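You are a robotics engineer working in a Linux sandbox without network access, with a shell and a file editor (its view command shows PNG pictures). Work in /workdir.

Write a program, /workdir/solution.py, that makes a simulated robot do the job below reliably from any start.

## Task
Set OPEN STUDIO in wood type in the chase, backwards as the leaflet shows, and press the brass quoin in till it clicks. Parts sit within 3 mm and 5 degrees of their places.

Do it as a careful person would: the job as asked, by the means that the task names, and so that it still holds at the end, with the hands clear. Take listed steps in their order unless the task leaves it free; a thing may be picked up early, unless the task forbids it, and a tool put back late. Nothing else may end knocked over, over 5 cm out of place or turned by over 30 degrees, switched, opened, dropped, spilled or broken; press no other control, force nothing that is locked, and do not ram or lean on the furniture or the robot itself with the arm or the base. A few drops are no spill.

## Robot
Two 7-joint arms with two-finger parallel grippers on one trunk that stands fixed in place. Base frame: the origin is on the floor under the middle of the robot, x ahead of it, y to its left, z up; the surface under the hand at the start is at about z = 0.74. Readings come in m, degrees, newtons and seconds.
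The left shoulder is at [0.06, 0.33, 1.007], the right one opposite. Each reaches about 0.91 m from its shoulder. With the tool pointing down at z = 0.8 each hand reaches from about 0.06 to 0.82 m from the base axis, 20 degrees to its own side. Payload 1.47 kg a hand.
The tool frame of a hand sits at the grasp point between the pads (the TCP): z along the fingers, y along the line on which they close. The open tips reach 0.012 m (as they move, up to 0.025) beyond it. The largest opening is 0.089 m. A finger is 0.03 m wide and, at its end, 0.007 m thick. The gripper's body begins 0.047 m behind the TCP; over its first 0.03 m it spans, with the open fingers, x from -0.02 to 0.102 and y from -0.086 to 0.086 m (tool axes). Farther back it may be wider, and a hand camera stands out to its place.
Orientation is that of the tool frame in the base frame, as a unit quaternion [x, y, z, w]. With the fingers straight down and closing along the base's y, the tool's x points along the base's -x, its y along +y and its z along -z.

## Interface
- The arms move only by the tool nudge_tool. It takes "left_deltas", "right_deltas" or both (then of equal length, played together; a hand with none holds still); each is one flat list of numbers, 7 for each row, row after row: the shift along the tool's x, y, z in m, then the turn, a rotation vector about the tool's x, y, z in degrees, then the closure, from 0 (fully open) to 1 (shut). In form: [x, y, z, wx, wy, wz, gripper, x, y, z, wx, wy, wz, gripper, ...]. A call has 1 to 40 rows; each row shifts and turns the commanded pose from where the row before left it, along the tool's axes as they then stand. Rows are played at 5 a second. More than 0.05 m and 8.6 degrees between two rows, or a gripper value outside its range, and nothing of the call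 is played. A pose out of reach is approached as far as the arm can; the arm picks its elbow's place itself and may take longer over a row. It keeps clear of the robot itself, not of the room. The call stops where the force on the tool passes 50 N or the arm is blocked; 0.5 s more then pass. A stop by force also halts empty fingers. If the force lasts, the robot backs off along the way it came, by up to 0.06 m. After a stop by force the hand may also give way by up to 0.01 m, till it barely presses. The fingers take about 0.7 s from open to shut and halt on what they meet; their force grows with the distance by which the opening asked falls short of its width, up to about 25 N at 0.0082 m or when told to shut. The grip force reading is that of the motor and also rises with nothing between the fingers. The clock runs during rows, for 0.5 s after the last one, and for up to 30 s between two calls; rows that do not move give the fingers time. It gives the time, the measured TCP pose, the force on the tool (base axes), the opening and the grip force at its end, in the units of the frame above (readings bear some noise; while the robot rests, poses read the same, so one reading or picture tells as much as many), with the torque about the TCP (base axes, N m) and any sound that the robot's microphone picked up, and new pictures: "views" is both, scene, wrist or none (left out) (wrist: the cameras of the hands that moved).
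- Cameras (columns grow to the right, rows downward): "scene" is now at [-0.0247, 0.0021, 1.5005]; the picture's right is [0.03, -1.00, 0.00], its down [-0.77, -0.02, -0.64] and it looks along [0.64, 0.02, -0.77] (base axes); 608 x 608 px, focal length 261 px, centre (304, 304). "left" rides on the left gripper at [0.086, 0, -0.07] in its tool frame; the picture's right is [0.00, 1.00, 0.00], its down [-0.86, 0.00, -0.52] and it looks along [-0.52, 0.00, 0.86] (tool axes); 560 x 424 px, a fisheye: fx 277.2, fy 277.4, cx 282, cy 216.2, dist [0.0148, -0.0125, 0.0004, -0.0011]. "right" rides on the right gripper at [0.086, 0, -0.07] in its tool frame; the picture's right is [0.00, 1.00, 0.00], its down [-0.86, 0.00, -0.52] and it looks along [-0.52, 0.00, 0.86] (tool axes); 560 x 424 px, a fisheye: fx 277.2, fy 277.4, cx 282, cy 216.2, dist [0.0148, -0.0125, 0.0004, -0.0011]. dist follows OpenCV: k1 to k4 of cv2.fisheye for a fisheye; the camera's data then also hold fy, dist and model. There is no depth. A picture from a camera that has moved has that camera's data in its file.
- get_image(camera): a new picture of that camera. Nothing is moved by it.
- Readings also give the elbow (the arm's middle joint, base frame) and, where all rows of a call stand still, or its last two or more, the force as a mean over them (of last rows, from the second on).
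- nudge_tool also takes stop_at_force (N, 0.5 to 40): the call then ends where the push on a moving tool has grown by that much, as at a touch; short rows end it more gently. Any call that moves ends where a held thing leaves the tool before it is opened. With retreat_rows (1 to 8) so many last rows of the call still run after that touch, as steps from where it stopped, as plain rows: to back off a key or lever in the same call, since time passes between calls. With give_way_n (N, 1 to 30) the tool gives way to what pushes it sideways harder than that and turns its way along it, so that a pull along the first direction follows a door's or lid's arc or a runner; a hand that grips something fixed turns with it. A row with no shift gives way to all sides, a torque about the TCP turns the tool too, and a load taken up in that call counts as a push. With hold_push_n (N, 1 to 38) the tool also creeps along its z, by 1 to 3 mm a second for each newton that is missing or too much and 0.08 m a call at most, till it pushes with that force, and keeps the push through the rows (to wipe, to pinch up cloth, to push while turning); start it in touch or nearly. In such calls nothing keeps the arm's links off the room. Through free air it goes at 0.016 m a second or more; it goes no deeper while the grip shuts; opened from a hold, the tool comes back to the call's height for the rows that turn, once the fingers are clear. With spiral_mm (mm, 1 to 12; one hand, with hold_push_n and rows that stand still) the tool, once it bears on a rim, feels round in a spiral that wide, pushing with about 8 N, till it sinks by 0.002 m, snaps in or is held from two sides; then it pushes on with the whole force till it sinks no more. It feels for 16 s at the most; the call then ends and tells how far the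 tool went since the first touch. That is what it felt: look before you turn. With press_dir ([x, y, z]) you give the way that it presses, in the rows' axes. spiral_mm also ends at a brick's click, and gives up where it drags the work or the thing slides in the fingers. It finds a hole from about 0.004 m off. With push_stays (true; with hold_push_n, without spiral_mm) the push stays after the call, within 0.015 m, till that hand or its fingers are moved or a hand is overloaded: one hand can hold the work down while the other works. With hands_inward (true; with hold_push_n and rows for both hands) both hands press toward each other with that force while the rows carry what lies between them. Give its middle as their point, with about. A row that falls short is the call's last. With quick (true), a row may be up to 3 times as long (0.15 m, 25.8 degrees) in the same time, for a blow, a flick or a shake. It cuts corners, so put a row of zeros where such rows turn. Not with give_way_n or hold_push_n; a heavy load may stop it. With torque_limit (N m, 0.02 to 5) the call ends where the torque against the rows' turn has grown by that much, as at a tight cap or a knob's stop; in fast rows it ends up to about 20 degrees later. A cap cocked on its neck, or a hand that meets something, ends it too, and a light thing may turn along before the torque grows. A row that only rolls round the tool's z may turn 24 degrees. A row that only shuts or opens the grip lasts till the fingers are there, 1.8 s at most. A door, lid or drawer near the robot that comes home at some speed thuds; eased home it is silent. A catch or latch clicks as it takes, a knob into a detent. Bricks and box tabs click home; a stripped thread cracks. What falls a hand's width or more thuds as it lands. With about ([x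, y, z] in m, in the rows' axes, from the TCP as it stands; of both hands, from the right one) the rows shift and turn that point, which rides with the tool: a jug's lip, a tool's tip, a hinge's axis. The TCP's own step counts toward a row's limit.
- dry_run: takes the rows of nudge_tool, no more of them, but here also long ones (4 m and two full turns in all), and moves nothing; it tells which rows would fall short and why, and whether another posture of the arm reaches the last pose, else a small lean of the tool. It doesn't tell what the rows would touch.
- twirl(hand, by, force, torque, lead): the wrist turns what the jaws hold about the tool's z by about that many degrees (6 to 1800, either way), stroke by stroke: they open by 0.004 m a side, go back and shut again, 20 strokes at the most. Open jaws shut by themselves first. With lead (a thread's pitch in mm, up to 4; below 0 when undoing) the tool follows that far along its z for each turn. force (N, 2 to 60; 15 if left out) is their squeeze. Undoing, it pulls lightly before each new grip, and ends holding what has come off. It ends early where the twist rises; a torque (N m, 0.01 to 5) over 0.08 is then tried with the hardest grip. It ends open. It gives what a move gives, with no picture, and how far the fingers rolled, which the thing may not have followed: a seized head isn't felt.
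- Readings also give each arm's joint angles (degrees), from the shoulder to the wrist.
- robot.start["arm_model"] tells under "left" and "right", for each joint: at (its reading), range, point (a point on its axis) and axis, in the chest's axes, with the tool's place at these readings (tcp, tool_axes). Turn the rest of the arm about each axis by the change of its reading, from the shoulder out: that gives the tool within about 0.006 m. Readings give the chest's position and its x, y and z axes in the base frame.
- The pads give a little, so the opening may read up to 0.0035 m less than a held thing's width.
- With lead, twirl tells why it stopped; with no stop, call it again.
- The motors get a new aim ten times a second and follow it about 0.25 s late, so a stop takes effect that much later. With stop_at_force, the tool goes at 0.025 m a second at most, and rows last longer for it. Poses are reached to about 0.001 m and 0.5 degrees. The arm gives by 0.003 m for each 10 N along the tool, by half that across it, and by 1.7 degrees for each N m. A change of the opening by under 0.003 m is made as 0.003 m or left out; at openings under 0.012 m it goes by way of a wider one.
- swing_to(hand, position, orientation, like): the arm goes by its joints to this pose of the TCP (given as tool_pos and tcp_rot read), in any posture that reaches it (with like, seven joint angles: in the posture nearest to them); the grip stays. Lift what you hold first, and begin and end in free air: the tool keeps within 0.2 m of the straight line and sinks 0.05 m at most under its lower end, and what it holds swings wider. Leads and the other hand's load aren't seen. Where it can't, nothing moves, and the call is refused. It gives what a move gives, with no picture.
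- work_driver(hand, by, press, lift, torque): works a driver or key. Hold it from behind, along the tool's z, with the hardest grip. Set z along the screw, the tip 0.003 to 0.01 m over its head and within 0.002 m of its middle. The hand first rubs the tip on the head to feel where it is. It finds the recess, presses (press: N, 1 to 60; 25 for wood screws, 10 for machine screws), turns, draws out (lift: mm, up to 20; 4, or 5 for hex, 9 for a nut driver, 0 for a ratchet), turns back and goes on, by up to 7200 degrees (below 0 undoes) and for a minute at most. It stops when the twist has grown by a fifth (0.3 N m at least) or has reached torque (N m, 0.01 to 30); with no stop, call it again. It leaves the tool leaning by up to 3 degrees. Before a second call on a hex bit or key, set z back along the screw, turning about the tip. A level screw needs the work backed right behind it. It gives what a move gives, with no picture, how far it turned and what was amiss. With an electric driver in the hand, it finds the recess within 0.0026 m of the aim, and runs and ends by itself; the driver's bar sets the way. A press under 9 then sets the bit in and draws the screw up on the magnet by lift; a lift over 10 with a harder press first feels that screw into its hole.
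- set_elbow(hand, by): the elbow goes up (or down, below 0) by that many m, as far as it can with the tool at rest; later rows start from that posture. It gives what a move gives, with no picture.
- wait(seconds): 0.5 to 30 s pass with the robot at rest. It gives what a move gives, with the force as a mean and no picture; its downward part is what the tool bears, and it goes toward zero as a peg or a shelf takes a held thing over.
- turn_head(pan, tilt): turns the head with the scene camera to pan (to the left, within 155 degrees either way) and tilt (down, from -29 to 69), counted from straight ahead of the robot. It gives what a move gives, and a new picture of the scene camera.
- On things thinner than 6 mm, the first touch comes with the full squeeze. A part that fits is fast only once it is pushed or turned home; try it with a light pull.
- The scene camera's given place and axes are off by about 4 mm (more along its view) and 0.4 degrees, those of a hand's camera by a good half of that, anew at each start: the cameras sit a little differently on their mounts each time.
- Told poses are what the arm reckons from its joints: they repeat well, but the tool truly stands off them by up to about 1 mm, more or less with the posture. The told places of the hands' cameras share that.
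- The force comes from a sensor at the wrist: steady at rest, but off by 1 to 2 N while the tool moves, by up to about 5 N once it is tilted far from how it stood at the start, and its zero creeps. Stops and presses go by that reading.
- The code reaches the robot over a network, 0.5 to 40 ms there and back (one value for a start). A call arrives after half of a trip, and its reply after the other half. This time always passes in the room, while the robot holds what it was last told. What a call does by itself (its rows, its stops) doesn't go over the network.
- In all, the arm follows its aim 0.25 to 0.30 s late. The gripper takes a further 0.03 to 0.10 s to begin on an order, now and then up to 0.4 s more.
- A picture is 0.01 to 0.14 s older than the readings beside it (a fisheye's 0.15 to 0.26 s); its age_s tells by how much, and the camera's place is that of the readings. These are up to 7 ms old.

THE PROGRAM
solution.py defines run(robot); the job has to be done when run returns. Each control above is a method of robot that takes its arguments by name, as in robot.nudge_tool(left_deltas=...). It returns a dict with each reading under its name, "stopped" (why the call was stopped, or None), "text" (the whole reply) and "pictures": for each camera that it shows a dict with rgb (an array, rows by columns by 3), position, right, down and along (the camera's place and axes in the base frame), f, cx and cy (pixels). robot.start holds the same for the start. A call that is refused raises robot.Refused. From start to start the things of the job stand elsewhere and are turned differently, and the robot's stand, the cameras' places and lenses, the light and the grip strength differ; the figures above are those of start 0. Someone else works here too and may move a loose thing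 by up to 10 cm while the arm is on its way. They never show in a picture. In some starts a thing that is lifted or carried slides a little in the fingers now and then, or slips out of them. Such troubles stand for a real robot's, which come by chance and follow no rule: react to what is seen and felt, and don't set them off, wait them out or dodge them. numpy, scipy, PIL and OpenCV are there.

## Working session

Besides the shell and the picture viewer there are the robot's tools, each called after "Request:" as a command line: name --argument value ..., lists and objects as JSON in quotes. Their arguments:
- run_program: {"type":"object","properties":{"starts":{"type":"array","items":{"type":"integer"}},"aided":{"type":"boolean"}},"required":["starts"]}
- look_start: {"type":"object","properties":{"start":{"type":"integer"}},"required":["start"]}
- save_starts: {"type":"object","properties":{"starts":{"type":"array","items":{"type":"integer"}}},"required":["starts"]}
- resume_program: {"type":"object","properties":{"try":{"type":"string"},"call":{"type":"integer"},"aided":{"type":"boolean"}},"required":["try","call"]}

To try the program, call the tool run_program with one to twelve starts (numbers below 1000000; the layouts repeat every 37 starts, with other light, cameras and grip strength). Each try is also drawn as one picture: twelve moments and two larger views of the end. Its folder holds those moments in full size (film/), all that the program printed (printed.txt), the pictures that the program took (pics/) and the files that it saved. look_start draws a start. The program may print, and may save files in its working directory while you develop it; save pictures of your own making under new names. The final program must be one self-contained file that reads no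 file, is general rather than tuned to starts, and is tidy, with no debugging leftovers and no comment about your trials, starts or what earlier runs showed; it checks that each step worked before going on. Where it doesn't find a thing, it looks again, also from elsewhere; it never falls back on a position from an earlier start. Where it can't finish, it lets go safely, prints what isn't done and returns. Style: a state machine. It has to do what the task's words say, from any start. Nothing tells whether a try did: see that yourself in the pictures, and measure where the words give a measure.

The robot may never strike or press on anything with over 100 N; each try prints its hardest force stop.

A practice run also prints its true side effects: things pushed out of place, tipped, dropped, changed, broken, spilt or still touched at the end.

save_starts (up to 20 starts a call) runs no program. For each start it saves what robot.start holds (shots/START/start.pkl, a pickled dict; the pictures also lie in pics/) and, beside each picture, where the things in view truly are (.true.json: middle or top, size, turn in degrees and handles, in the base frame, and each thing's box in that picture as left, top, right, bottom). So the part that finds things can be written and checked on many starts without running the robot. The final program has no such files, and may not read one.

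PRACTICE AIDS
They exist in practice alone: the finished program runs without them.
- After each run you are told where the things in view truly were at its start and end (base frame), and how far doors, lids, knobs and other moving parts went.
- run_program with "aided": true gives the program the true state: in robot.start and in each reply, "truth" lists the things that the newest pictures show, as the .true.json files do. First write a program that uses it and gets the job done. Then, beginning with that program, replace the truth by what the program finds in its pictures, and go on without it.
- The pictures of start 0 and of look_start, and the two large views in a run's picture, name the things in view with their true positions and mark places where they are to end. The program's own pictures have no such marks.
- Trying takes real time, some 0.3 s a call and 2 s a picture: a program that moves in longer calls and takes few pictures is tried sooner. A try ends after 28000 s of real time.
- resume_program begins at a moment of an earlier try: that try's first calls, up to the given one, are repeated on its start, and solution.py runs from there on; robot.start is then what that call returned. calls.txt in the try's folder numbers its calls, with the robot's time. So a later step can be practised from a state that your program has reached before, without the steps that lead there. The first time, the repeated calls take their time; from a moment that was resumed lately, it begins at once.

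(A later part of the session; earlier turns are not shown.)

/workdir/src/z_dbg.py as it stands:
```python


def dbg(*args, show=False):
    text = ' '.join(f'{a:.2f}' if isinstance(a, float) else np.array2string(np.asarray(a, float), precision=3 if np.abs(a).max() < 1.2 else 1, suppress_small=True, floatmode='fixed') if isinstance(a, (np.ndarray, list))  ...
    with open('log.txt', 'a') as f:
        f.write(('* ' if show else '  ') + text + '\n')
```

```bash
cd /workdir && head -60 runs/008_start0/log.txt; echo; grep -B22 -A40 -m1 'plan S' runs/008_start10/log.txt
```

```text
  find_chase
  survey
  mount [ 86.9   1.0 -71.9] 0.76
  mount [ 83.6   0.7 -69.8] 0.75
  chase [0.609 0.030 0.756] found O D O T I N U E S P spacer stick spacer stick quoin
  choose
* plan spacer left 6.01 [0.476 0.289 0.749] tool [157.4  -0.0  -0.0] tip [ 0.000  0.000 -1.000] rest
  approach
  seen [-0.090 -0.055 -0.000] -0.00 0.00 0.94 0.90
  grip
  at pick [-0.196 -0.426 -0.072]
  gap 0.40 [ 0.200  0.100 -0.500]
  lay_down
  laid [-0.302  0.042 -0.797]
  choose
* not in reach right [-120.1   -0.0   -0.0] [89.9 -0.0 -0.0]
* not in reach right [59.9  0.0  0.0] [-90.1   0.0   0.0]
* not in reach right [-120.1   -0.0   -0.0] [-90.1   0.0   0.0]
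* not in reach right [59.9  0.0  0.0] [89.9 -0.0 -0.0]
* plan spacer left 0.61 [ 0.415 -0.210  0.749] tool [-120.1   -0.0   -0.0] tip [-6.0  0.0 -1.0] 
  approach
  seen [-0.278  0.605 -0.000] 0.24 0.00 0.94 0.93
  grip
  at pick [ 0.872 -0.072  0.597]
  gap 0.00 [0.100 0.200 0.000]
  carry
  in hand [-0.236 -0.011 -0.521] [-0.1  1.5 -0.1] 0.98 0.88 chase True [-1.094 -0.987] -90.26
  insert
  drop 4.67
  lower False [0.1 0.5 5.2]
  carry
  in hand [-0.032 -0.027 -0.014] [0.061 0.018 0.037] 0.98 0.90 chase True [0.364 0.064] -89.95
  insert
  drop 4.67
  lower False [-0.1  0.1  4.9]
  carry
  in hand [ 0.095 -0.001  0.108] [ 0.010 -0.215 -0.088] 0.98 0.89 chase True [-0.175 -0.509] -90.16
  insert
  drop 4.67
  lower False [-0.4  0.3  5.3]
  set_aside
  lay_down
  laid [ 0.745  0.360 -0.708]
  choose
* not in reach right [-120.0    0.0   -0.0] [89.8 -0.0 -0.0]
* not in reach right [60.0 -0.0  0.0] [-90.2   0.0   0.0]
* not in reach right [-120.0    0.0   -0.0] [-90.2   0.0   0.0]
* not in reach right [60.0 -0.0  0.0] [89.8 -0.0 -0.0]
* plan spacer left 0.56 [ 0.416 -0.210  0.749] tool [-120.0    0.0   -0.0] tip [-6.0  0.0 -1.0] 
  approach
  seen [-0.383  0.244  0.000] 0.01 0.00 0.95 0.96
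  grip
  at pick [-0.043  0.059  0.397]
  gap 0.00 [-0.100  0.000 -0.100]
  carry
  in hand [-0.109  0.013 -0.525] [-0.170 -0.332 -0.143] 0.98 0.91 chase True [0.355 0.182] -89.95
  insert
  drop 3.70
  lower False [0.2 0.6 5.5]
  set_aside

  lower True [-0.013  0.003 -0.281]
  slide True [-0.5 -2.6  8.7] [0.3 1.6 0.1]
  lower True [-0.301 -0.299 -0.014]
  slide False [-0.806  0.296 -0.115] [-1.8  0.9  0.8]
  check
* SET spacer [-1.4 -0.6 -0.0] -0.82 0.01 0.99 0.94 chase [539.7 -20.6] -90.07
  choose
* plan stick left 2.18 [0.616 0.233 0.761] tool [-150.1   -0.0   -0.0] tip [0.0 0.0 3.5] 
  approach
  seen [ 0.267 -0.351  0.001] -0.04 0.00 0.99 0.91
  grip
  at pick [ 0.815 -0.364  0.625]
  gap -0.10 [0.300 0.000 0.100]
  carry
  in hand [ 1.3  0.1 -1.4] [-0.072  0.072 -0.183] 0.84 0.93 chase True [-0.606  0.397] -90.05
  insert
  drop 11.84
  lower True [ 0.050  0.327 -0.387]
  slide True [-0.553 -0.273  0.212] [-0.400  0.000 -0.100]
  check
* SET stick [ 1.8 -0.5  6.2] -0.26 4.33 0.30 0.51 chase [539.9 -20.1] -90.02
  choose
* plan S left 5.47 [0.427 0.298 0.752] tool [-141.4    0.0   -0.0] tip [ 0.0 -8.0 -1.5] rest
  approach
  seen [0.117 0.496 0.000] -0.53 0.00 0.66 0.77
  grip
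  at pick [-0.347  0.160 -0.092]
  gap 0.10 [0.400 0.100 0.100]
  lay_down
  laid [ 0.073  0.656 -0.600]
  choose
* plan S left 5.05 [0.542 0.312 0.764] tool [-60.4  -0.0   0.0] tip [ 0.0  0.0 -1.5] rest
  approach
  seen [-0.010 -0.355 -0.000] 0.38 0.00 0.69 0.82
  grip
  at pick [ 0.717  0.331 -0.082]
  gap 0.00 [0.300 0.000 0.100]
  lay_down
  laid [ 0.291 -0.638 -0.700]
  choose
* plan S left 5.05 [0.542 0.311 0.764] tool [-59.8   0.0   0.0] tip [ 0.0  0.0 -1.5] rest
  approach
  seen [0.041 0.221 0.000] 0.05 0.00 0.71 0.83
  grip
  at pick [0.167 1.042 0.418]
  gap 0.00 [ 0.100 -0.200  0.300]
  lay_down
  laid [-0.371 -0.348 -0.493]
  choose
* plan S left 5.05 [0.542 0.310 0.764] tool [-60.6   0.0   0.0] tip [ 0.0  0.0 -1.5] rest
  approach
  seen [-0.167 -0.028 -0.000] 0.05 0.00 0.69 0.81
  grip
  at pick [-0.044  0.040  0.618]
  gap 0.00 [0.500 0.100 0.100]
  lay_down
  laid [-0.405 -0.742 -0.501]
  choose
* plan S left 5.05 [0.542 0.310 0.764] tool [-60.0  -0.0  -0.0] tip [ 0.0  0.0 -1.5] rest
  approach
  seen [ 0.141 -0.419  0.000] -0.32 0.00 0.71 0.84
  grip
  at pick [ 0.257 -0.016 -0.382]
```

```bash
cd /workdir && ls && wc -l src/*.py && cat build.sh && cat src/a_head.py src/b_shapes.py
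```

```text
__pycache__
build.sh
dev.py
lib0.py
pics
runs
shots
show_truth.py
solution.py
src
start0
vis.py
   72 src/a_head.py
  163 src/b_shapes.py
  131 src/c_picture.py
   84 src/d_fit.py
  427 src/e_bench.py
  182 src/f_arm.py
  255 src/g_plan.py
  370 src/h_main.py
   53 src/survey_dev.py
    6 src/z_dbg.py
 1743 total
cd /workdir && cat src/[a-h]_*.py src/z_dbg.py > solution.py && python3 -m py_compile solution.py && (python3 -m pyflakes solution.py 2>/dev/null; true)
"""Set OPEN STUDIO in wood type in the chase and lock it with the quoin.

Lengths are in metres and angles in degrees unless a name says otherwise.
The chase's frame has x to the right as the compositor sees it, y toward the
head of the forme and z up; a part that is set has the same axes.
"""
import collections
import functools
import itertools

import cv2
import numpy as np
from scipy.spatial.transform import Rotation

MM = 0.001
UP = np.array([0.0, 0.0, 1.0])


def unit(v):
    return v / (np.linalg.norm(v, axis=-1, keepdims=True) + 1e-12)


def turn(axis, degrees):
    """Rotation matrix (or a stack of them) about one axis."""
    vectors = np.multiply.outer(np.radians(degrees), unit(np.asarray(axis, float)))
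    return Rotation.from_rotvec(vectors).as_matrix()


def angle_between(a, b):
    return np.degrees(np.arccos(np.clip(np.sum(unit(a) * unit(b), axis=-1), -1, 1)))


def sample(image, uv):
    """Bilinear values of an image at pixel places of any shape (..., 2)."""
    flat = uv.reshape(-1, 2).astype(np.float32)
    count = len(flat)
    flat = np.vstack([flat, np.zeros((-count % 256 or 256, 2), np.float32)]).reshape(-1, 256, 2)
    values = cv2.remap(image, flat, None, cv2.INTER_LINEAR, borderMode=cv2.BORDER_REPLICATE)
    return values.reshape(-1, *image.shape[2:])[:count].reshape(*uv.shape[:-1], *image.shape[2:])


class Pose:
    """A rigid transform: place p and axes R (as columns)."""

    def __init__(self, p, R=None):
        self.p = np.array(p, float)
        self.R = np.eye(3) if R is None else np.array(R, float)

    def __matmul__(self, other):
        return Pose(self.p + self.R @ other.p, self.R @ other.R)

    def inverse(self):
        return Pose(-self.R.T @ self.p, self.R.T)

    def to_world(self, points):
        return np.asarray(points) @ self.R.T + self.p

    def to_local(self, points):
        return (np.asarray(points) - self.p) @ self.R

    def shifted(self, by):
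        return Pose(self.p + by, self.R)

    @property
    def yaw(self):
        return np.degrees(np.arctan2(self.R[1, 0], self.R[0, 0]))

    @property
    def tilt(self):
        return angle_between(self.R[:, 2], UP)


# ------------------------------------------------------------------ shapes

DARK, PALE, RED, BRASS, GROUND = range(5)
CORNERS = np.array(list(itertools.product((-1, 1), repeat=3)), float)


def along(a, b, spacing, inset=0.0):
    """Evenly spread points between a and b, and their direction."""
    a, b = np.array(a, float), np.array(b, float)
    way = unit(b - a)
    a, b = a + inset * way, b - inset * way
    n = max(2, int(round(np.linalg.norm(b - a) / spacing)))
    return a + np.outer((np.arange(n) + 0.5) / n, b - a), way


class Shape:
    """Edge points to fit to pictures, and face points of known colour."""

    def __init__(self, size):
        self.half = np.array(size, float) / 2
        self.edge = np.zeros((0, 3))
        self.tangent = np.zeros((0, 3))
        self.beside = np.zeros((0, 2, 3))      # normals of the two faces at an edge
        self.to_light = np.zeros((0, 3))       # at the rim of a dark mark: the way out of it
        self.relief = 0.0
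        self.spot = np.zeros((0, 3))
        self.normal = np.zeros((0, 3))
        self.area = np.zeros(0)
        self.material = np.zeros(0, int)

    def add_edges(self, points, tangent, normal_a, normal_b, to_light=(0, 0, 0)):
        def each(v):
            return np.broadcast_to(np.array(v, float), points.shape)
        self.edge = np.vstack([self.edge, points])
        self.tangent = np.vstack([self.tangent, each(tangent)])
        self.beside = np.vstack([self.beside, np.stack([each(normal_a), each(normal_b)], 1)])
        self.to_light = np.vstack([self.to_light, each(to_light)])

    def add_box(self, low, high, spacing):
        middle, half = (np.array(low) + high) / 2, (np.array(high) - low) / 2
        axes = np.eye(3)
        for k, sa, sb in itertools.product(range(3), (-1, 1), (-1, 1)):
            a, b = sa * axes[(k + 1) % 3], sb * axes[(k + 2) % 3]
            ends = [middle + half * (a + b + s * axes[k]) for s in (-1, 1)]
            self.add_edges(*along(*ends, spacing, inset=1 * MM), a, b)

    def add_faces(self, low, high, material, spacing):
        """Spots on a box's faces; spacing is that on its top and that on the others."""
        middle, half = (np.array(low) + high) / 2, (np.array(high) - low) / 2
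        for normal in np.vstack([np.eye(3), -np.eye(3)]):
            counts = np.where(normal, 1, np.clip(np.round(2 * half / spacing[int(normal[2] < 1)]), 1, 24))
            grid = np.array(list(itertools.product(*[(2 * np.arange(n) + 1) / n - 1 for n in counts])))
            self.spot = np.vstack([self.spot, middle + half * (grid + normal)])
            self.normal = np.vstack([self.normal, np.tile(normal, (len(grid), 1))])
            self.area = np.append(self.area, np.full(len(grid), np.prod(2 * half[normal == 0] / MM) / len(grid)))
            self.material = np.append(self.material, np.full(len(grid), material))

    def edges_from(self, eye):
        """Indices and places of the edge points that face an eye (own frame)."""
        sight = unit(eye - self.edge)
        facing = np.einsum('nkj,nj->nk', self.beside, sight).max(1) > 0.12
        points = self.edge.copy()
        # A raised glyph has dark walls: where they face the eye, it ends at their foot.
        points[np.sum(self.to_light * sight, 1) > 0, 2] -= self.relief
        return np.flatnonzero(facing), points[facing]


def arc(x, y, radius, first, last):
    angles = np.radians(np.linspace(first, last, 16))
    return [(x + radius * np.cos(a), y + radius * np.sin(a)) for a in angles]


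def glyph_strokes(letter):
    """Centre lines (mm) of a letter's strokes, mirrored as on the type's face."""
    hook = arc(0, 8.6, 7.6, 160, -55)
    return {
        'O': [arc(0, 6, 10.2, 0, 180) + arc(0, -6, 10.2, 180, 360) + arc(0, 6, 10.2, 0, 10)],
        'P': [[(8.7, -19), (8.7, 19)], [(11.5, 16.2)] + arc(0.3, 7.2, 9, 90, 270) + [(8.7, -1.8)]],
        'E': [[(7.2, -19), (7.2, 19)], [(-10, 16.2), (10, 16.2)], [(-6.8, 0), (10, 0)], [(-10, -16.2), (10, -16.2)]],
        'N': [[(-10.7, -19), (-10.7, 19)], [(10.7, -19), (10.7, 19)], [(-10.5, -17.3), (10.5, 17.3)]],
        'S': [hook + [(-x, -y) for x, y in hook[::-1]]],
        'T': [[(-11, 16.2), (11, 16.2)], [(0, -19), (0, 19)]],
        'U': [[(-9.2, 19)] + arc(0, -7, 9.2, 180, 360) + [(9.2, 19)]],
        'D': [[(9.7, -19), (9.7, 19)],
              [(12.5, 16.2)] + arc(0.8, 5.7, 10.5, 90, 180) + arc(0.8, -5.7, 10.5, 180, 270) + [(12.5, -16.2)]],
        'I': [[(0, -19), (0, 19)]]}[letter]


def glyph_mask(letter):
    """The ink of a letter, drawn at 10 px a millimetre about the middle of 500 px."""
    mask = np.zeros((500, 500), np.uint8)
    for stroke in glyph_strokes(letter):
        line = np.array(stroke, float)
        aside = unit(np.gradient(line, axis=0))[:, ::-1] * (-2.8, 2.8)
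        for k in range(len(line) - 1):
            quad = np.vstack([(line + aside)[k:k + 2], (line - aside)[k:k + 2][::-1]])
            cv2.fillConvexPoly(mask, np.round(quad * 10 + 250).astype(np.int32), 1)
    return mask


def letter_shape(letter, width):
    shape = Shape((width, 42 * MM, 23 * MM))
    shape.relief = 3 * MM
    shape.add_box(-shape.half, shape.half - (0, 0, shape.relief), 1.5 * MM)
    shape.add_faces(-shape.half, shape.half - (0, 0, shape.relief), PALE, (2.8 * MM, 5 * MM))
    ink = glyph_mask(letter)
    inked = (shape.normal[:, 2] > 0) & (sample(ink, shape.spot[:, :2] / MM * 10 + 250) > 0)
    shape.material[inked] = DARK
    shape.spot[inked, 2] += 0.8 * shape.relief
    for outline in cv2.findContours(ink, cv2.RETR_LIST, cv2.CHAIN_APPROX_NONE)[0]:
        rim = np.column_stack([(outline[:, 0] - 250) * 0.1 * MM, np.full(len(outline), shape.half[2])])
        ahead, behind = unit(np.roll(rim, -10, 0) - rim), unit(rim - np.roll(rim, 10, 0))
        keep = (angle_between(ahead, behind) < 25) & (np.arange(len(rim)) % 14 == 0)
        way = unit(ahead + behind)[keep]
        shape.add_edges(rim[keep], way, UP, UP, np.cross(UP, way))
    return shape


def block_shape(size, material):
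    shape = Shape(np.array(size) * MM)
    shape.add_box(-shape.half, shape.half, 1.5 * MM)
    shape.add_faces(-shape.half, shape.half, material, (5 * MM, 5 * MM))
    return shape


def quoin_shape():
    """Two brass cheeks with a dark slit between them."""
    shape = block_shape((56, 20, 22), BRASS)
    for s, side in itertools.product((-1, 1), repeat=2):
        (x, _, z), y = shape.half, side * 1.2 * MM
        shape.add_edges(*along((-x, y, s * z), (x, y, s * z), 1.5 * MM, MM), s * UP, s * UP, (0, side, 0))
        shape.add_edges(*along((s * x, y, -z), (s * x, y, z), 1.5 * MM, MM), (s, 0, 0), (s, 0, 0), (0, side, 0))
    return shape


LETTER_WIDTHS = dict(O=31, P=28, E=25, N=32, S=26, T=27, U=29, D=30, I=14)
SHAPES = {letter: letter_shape(letter, width * MM) for letter, width in LETTER_WIDTHS.items()}
SHAPES.update(spacer=block_shape((20, 42, 18), RED), stick=block_shape((157, 14, 18), RED), quoin=quoin_shape())

FINGER_WIDTH, FINGER_TIP, FINGER_BACK, PAD_LENGTH = 30 * MM, 6.5 * MM, 12 * MM, 38 * MM
FULL_GAP = 0.0888


def tip_reach(gap):
    """How far the fingertips stand beyond the TCP; the fingers swing on links."""
    side = 0.03547 - (FULL_GAP - gap) / 2
    return np.sqrt(0.055 ** 2 - side ** 2) - 0.0297


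def open_fingers_shape():
    """The outline of the open fingers as the hand's camera sees it (tool frame)."""
    shape = Shape((0.03, 0.1, 0.04))
    near, tip = (1, 0, 0), (0, 0, 1)
    for s in (-1, 1):
        for a, b, out in (((11, 44.4, 10.5), (-12, 44.4, 10.5), tip),
                          ((-13.7, 44.4, 8), (-13.7, 44.4, -19), (-1, 0, 0)),
                          ((15, 47, 10.5), (15, 50.5, 10.5), tip),
                          ((15, 51.6, 9), (15, 51.6, -4), (0, s, 0))):
            ends = np.array([a, b]) * (1, s, 1) * MM
            shape.add_edges(*along(*ends, 0.8 * MM), near, near, out)
    return shape
```

```bash
cd /workdir && cat src/c_picture.py src/d_fit.py
```

```text
# ---------------------------------------------------------------- pictures

# A colour is (lightness, red over green, green over blue) in logarithms, taken against the board's.
# Each material: its range of lightness; mean, slope with lightness and spread of either hue; its weight.
COLOURS = ((DARK, (-2.4, -0.6), (-0.05, 0.00, 0.060), (-0.14, 0.00, 0.130), 1.0),
           (DARK, (-0.6, -0.1), (-0.11, 0.00, 0.045), (-0.22, 0.00, 0.080), 0.3),
           (PALE, (-1.0, 0.55), (0.020, -0.17, 0.030), (0.155, -0.17, 0.055), 0.5),
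           (RED, (-1.8, 0.15), (0.240, -0.14, 0.060), (0.230, -0.08, 0.090), 0.5),
           (BRASS, (-1.7, 0.20), (0.040, -0.22, 0.070), (0.500, -0.15, 0.160), 0.7),
           (GROUND, (-0.6, 0.80), (-0.01, -0.15, 0.024), (-0.005, -0.10, 0.036), 1.0))
TABLE_COLOUR = np.array([0.44, -0.10, -0.055])


def colour_of(rgb):
    red, green, blue = np.moveaxis(np.log(rgb + 8.0), -1, 0)
    return np.stack([(red + green + blue) / 3, red - green, green - blue], -1)


def material_shares(colour):
    """For each material, how likely each pixel is to show it."""
    light = colour[..., 0]
    shares = np.zeros((5, *light.shape), np.float32)
    for material, (low, high), *hues, weight in COLOURS:
        a, b = ((colour[..., k + 1] - mean - slope * light) / spread for k, (mean, slope, spread) in enumerate(hues))
        misfit = (a * a + b * b - 1.2 * a * b) / 0.64 + ((light - np.clip(light, low, high)) / 0.12) ** 2
        shares[material] += weight / (hues[0][2] * hues[1][2]) * (1 + misfit / 8) ** -5
    return shares / (shares.sum(0) + 0.15)


class Picture:
    """A picture with its camera's geometry."""

    def __init__(self, data):
        self.rgb = np.asarray(data['rgb'])
        axes = np.column_stack([data['right'], data['down'], data['along']])
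        self.camera = Pose(data['position'], Rotation.from_matrix(axes).as_matrix())
        self.focal = np.array([data['f'], data.get('fy', data['f'])], float)
        self.centre = np.array([data['cx'], data['cy']], float)
        self.dist = data.get('dist')

    def bend(self, angle):
        k, a2 = self.dist, angle * angle
        return angle * (1 + a2 * (k[0] + a2 * (k[1] + a2 * (k[2] + a2 * k[3]))))

    def project(self, points):
        local = self.camera.to_local(points)
        across, depth = local[..., :2], local[..., 2:]
        if self.dist is None:
            return self.centre + self.focal * across / np.maximum(depth, 1e-3)
        radius = np.sqrt(across[..., :1] ** 2 + across[..., 1:] ** 2) + 1e-9
        angle = np.minimum(np.arctan2(radius, depth), 1.6)
        return self.centre + self.focal * across * (self.bend(angle) / radius)

    def rays(self, uv):
        across = (np.asarray(uv, float) - self.centre) / self.focal
        radius = np.linalg.norm(across, axis=-1, keepdims=True) + 1e-9
        angle = radius.copy()
        for _ in range(3):
            angle *= radius / self.bend(angle)
        return np.concatenate([across / radius * np.sin(angle), np.cos(angle)], -1) @ self.camera.R.T

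    def on_level(self, uv, z):
        rays = self.rays(uv)
        return self.camera.p + rays * (z - self.camera.p[2]) / np.minimum(rays[..., 2:], -0.05)


class HandPicture(Picture):
    """A picture of a hand's camera, whose pose in the tool's frame is mount."""

    def __init__(self, data, tool, gap, mount):
        super().__init__(data)
        self.tool = tool
        self.camera = tool @ mount
        self.smooth = cv2.GaussianBlur(self.rgb.astype(np.float32), (0, 0), 0.7)
        self.clear = self.clear_of_hand(gap)
        light = self.smooth.mean(2)
        grain = np.abs(light[:, 2:] - light[:, :-2]) / (light[:, 1:-1] + 25)
        self.grain = max(float(np.median(grain[self.clear[:, 1:-1] > 0])), 0.003)
        self.warmth = self.shares = self.bare = self.votes = None

    def take_standard(self, board_colour):
        """Sort the pixels into materials, given the colour that the board has in this picture."""
        colour = (colour_of(self.smooth) - board_colour).astype(np.float32)
        self.warmth = colour[..., 1] + colour[..., 2]
        self.shares = material_shares(colour)
        self.bare = (self.shares[DARK] < 0.5) * (self.warmth > -0.38).astype(np.float32)
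        self.votes = 2 * self.shares[:GROUND] - 1
        self.votes[PALE] += 0.5 * self.shares[GROUND]

    def clear_of_hand(self, gap):
        """Mask of the pixels that neither the hand nor the lens's rim covers."""
        clear = np.zeros(self.rgb.shape[:2], np.uint8)
        cv2.circle(clear, tuple(int(v) for v in self.centre), int(1.04 * self.focal[0]), 1, -1)
        clear[:2] = clear[365:] = clear[:, :2] = clear[:, -2:] = 0
        y, z = gap / 2, tip_reach(gap) - 1 * MM
        for s in (-1, 1):
            for width, outline in (
                    (0.0155, [(y, z), (y + FINGER_TIP, z), (y + FINGER_TIP, z - 0.04), (y, z - 0.04)]),
                    (0.010, [(y, z - 0.005), (y + 0.013, z - 0.005), (y + 0.013, z - 0.04), (y, z - 0.04)]),
                    (0.015, [(y + 0.001, z - 0.037), (y + 0.016, z - 0.037), (y + 0.04, z - 0.05),
                             (y + 0.04, z - 0.07), (0.015, -0.06)])):
                corners = [(x * width, s * a, b) for x in (-1, 1) for a, b in outline]
                points = np.vstack([np.linspace(a, b, 5) for a, b in itertools.combinations(corners, 2)])
                hull = cv2.convexHull(np.round(self.project(self.tool.to_world(points))).astype(np.int32))
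                cv2.fillConvexPoly(clear, hull, 0)
        return cv2.erode(clear, np.ones((5, 5), np.uint8)).astype(np.float32)

    def shows(self, uv):
        return sample(self.clear, uv) > 0.99

    def nearest_edges(self, uv, normal, polarity, reach):
        """Offsets (px) to the likeliest edge along each normal, and how distinct that is (0 to 1)."""
        steps = np.arange(-int(2 * reach) - 3, int(2 * reach) + 4) * 0.5
        line = uv[:, None] + steps[:, None] * normal[:, None]
        aside = normal[:, None, ::-1] * (-1, 1)
        profile = sample(self.smooth, np.stack([line - aside, line, line + aside])).mean(0)
        change = profile[:, 4:] - profile[:, :-4]
        size = np.where(polarity[:, None] != 0, np.maximum(polarity[:, None] * change.mean(2), 0),
                        np.sqrt(np.mean(change ** 2 + 3 * (change - change.mean(2, keepdims=True)) ** 2, 2)))
        contrast = size / (profile[:, 2:-2].mean(2) + 25)
        floor = np.where(polarity != 0, 0.2, 0.03 + 3 * self.grain)[:, None]
        distinct = contrast ** 2 / (contrast ** 2 + floor ** 2)
        before, here, after = size[:, :-2], size[:, 1:-1], size[:, 2:]
        offsets = steps[3:-3]
        merit = (here >= before) * (here > after) * distinct[:, 1:-1] * np.exp(-(offsets / reach) ** 2)
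        rows, best = np.arange(len(uv)), merit.argmax(1)
        before, here, after = before[rows, best], here[rows, best], after[rows, best]
        fine = 0.25 * (after - before) / np.maximum(2 * here - before - after, 1e-6)
        return offsets[best] + np.clip(fine, -0.25, 0.25), (merit[rows, best] > 0) * distinct[rows, best + 1]


# ------------------------------------------------------ fitting to pictures

def hidden(points, eye, boxes):
    """Which points lie behind one of the boxes (pose, half size), seen from the eye."""
    covered = np.zeros(len(points), bool)
    for pose, half in boxes:
        start = pose.to_local(eye)
        way = pose.to_local(points) - start + 1e-12
        a, b = (-half - start) / way, (half - start) / way
        enter, leave = np.minimum(a, b).max(1), np.maximum(a, b).min(1)
        covered |= (enter < leave) & (enter < 0.985) & (leave > 0)
    return covered


def measure_edges(shape, pose, picture, reach, boxes=(), masked=True):
    """For the shape's visible edge points: index, offset (px), distinctness and Jacobian."""
    eye = picture.camera.p
    index, local = shape.edges_from(pose.to_local(eye))
    points = pose.to_world(local)
    uv = picture.project(points)
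    if masked:
        keep = picture.shows(uv) & ~hidden(points, eye, boxes)
        index, points, uv = index[keep], points[keep], uv[keep]
    if len(index) < 6:
        return None
    slope = (picture.project(points[:, None] + 1e-4 * np.eye(3)) - uv[:, None]) / 1e-4
    tangent = np.einsum('nk,nkj->nj', shape.tangent[index] @ pose.R.T, slope)
    normal = unit(tangent[:, ::-1] * (-1, 1))
    gain = np.einsum('nkj,nj->nk', slope, normal)
    polarity = np.sign(np.sum(gain * (shape.to_light[index] @ pose.R.T), 1))
    scale = picture.focal[0] / np.linalg.norm(pose.p - eye)
    offset, distinct = picture.nearest_edges(uv, normal, polarity, np.clip(reach * scale, 1.5, 14))
    return index, offset, distinct, np.hstack([gain, np.cross(points - pose.p, gain)])


FREE = (0.02, 0.02, 0.02, 25, 25, 25)
LEVEL = (0.02, 0.02, 1e-5, 0.01, 0.01, 25)


def fit(shape, pose, pictures, freedom=FREE, reaches=(4, 3, 2, 1.5, 1, 1), boxes=(), axes=np.eye(3), masked=True):
    """Pull a pose onto the pictures' edges.

    freedom tells how far it may go along and about the given axes; reaches are
    the search widths of the rounds in mm.
    """
    basis = np.kron(np.eye(2), axes) * np.concatenate([freedom[:3], np.radians(freedom[3:])])
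    gone = np.zeros(6)
    for reach in reaches:
        found = [measure_edges(shape, pose, picture, reach * MM, boxes, masked) for picture in pictures]
        found = [m for m in found if m is not None]
        if not found:
            break
        _, offset, distinct, jacobian = (np.concatenate(column) for column in zip(*found))
        jacobian = jacobian @ basis
        step = np.zeros(6)
        for spread in (2 * reach, reach, max(0.6 * reach, 0.7)):
            weight = distinct ** 2 / (1 + ((offset - jacobian @ step) / spread) ** 2) ** 2
            weighted = jacobian.T * weight
            step = np.linalg.solve(weighted @ jacobian + np.eye(6), weighted @ offset - gone)
        gone += step
        move = basis @ step
        pose = Pose(pose.p + move[:3], Rotation.from_rotvec(move[3:]).as_matrix() @ pose.R)
    return pose


def edge_support(shape, pose, pictures, boxes=(), masked=True):
    """The share of the shape's visible edges that the pictures show, and how many points tell it."""
    found = [measure_edges(shape, pose, picture, 1.2 * MM, boxes, masked) for picture in pictures]
    values = [m[2] * np.exp(-(m[1] / 1.3) ** 2) for m in found if m is not None]
    if not values:
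        return 0.0, 0
    values = np.concatenate(values)
    return float(values.mean()), len(values)


def find_mount(shots, mount):
    """The camera's true pose on the hand, from the open fingers in pictures (data, tool pose)."""
    fingers = open_fingers_shape()
    pictures = [HandPicture(data, Pose((0, 0, 0)), FULL_GAP, mount) for data, _ in shots]
    seen = fit(fingers, Pose((0, 0, 0)), pictures, (0.003, 0.003, 0.003, 0.03, 0.03, 0.03),
               (6, 5, 3, 2, 1, 1), masked=False)
    return seen.inverse() @ mount, edge_support(fingers, seen, pictures, masked=False)[0]
```

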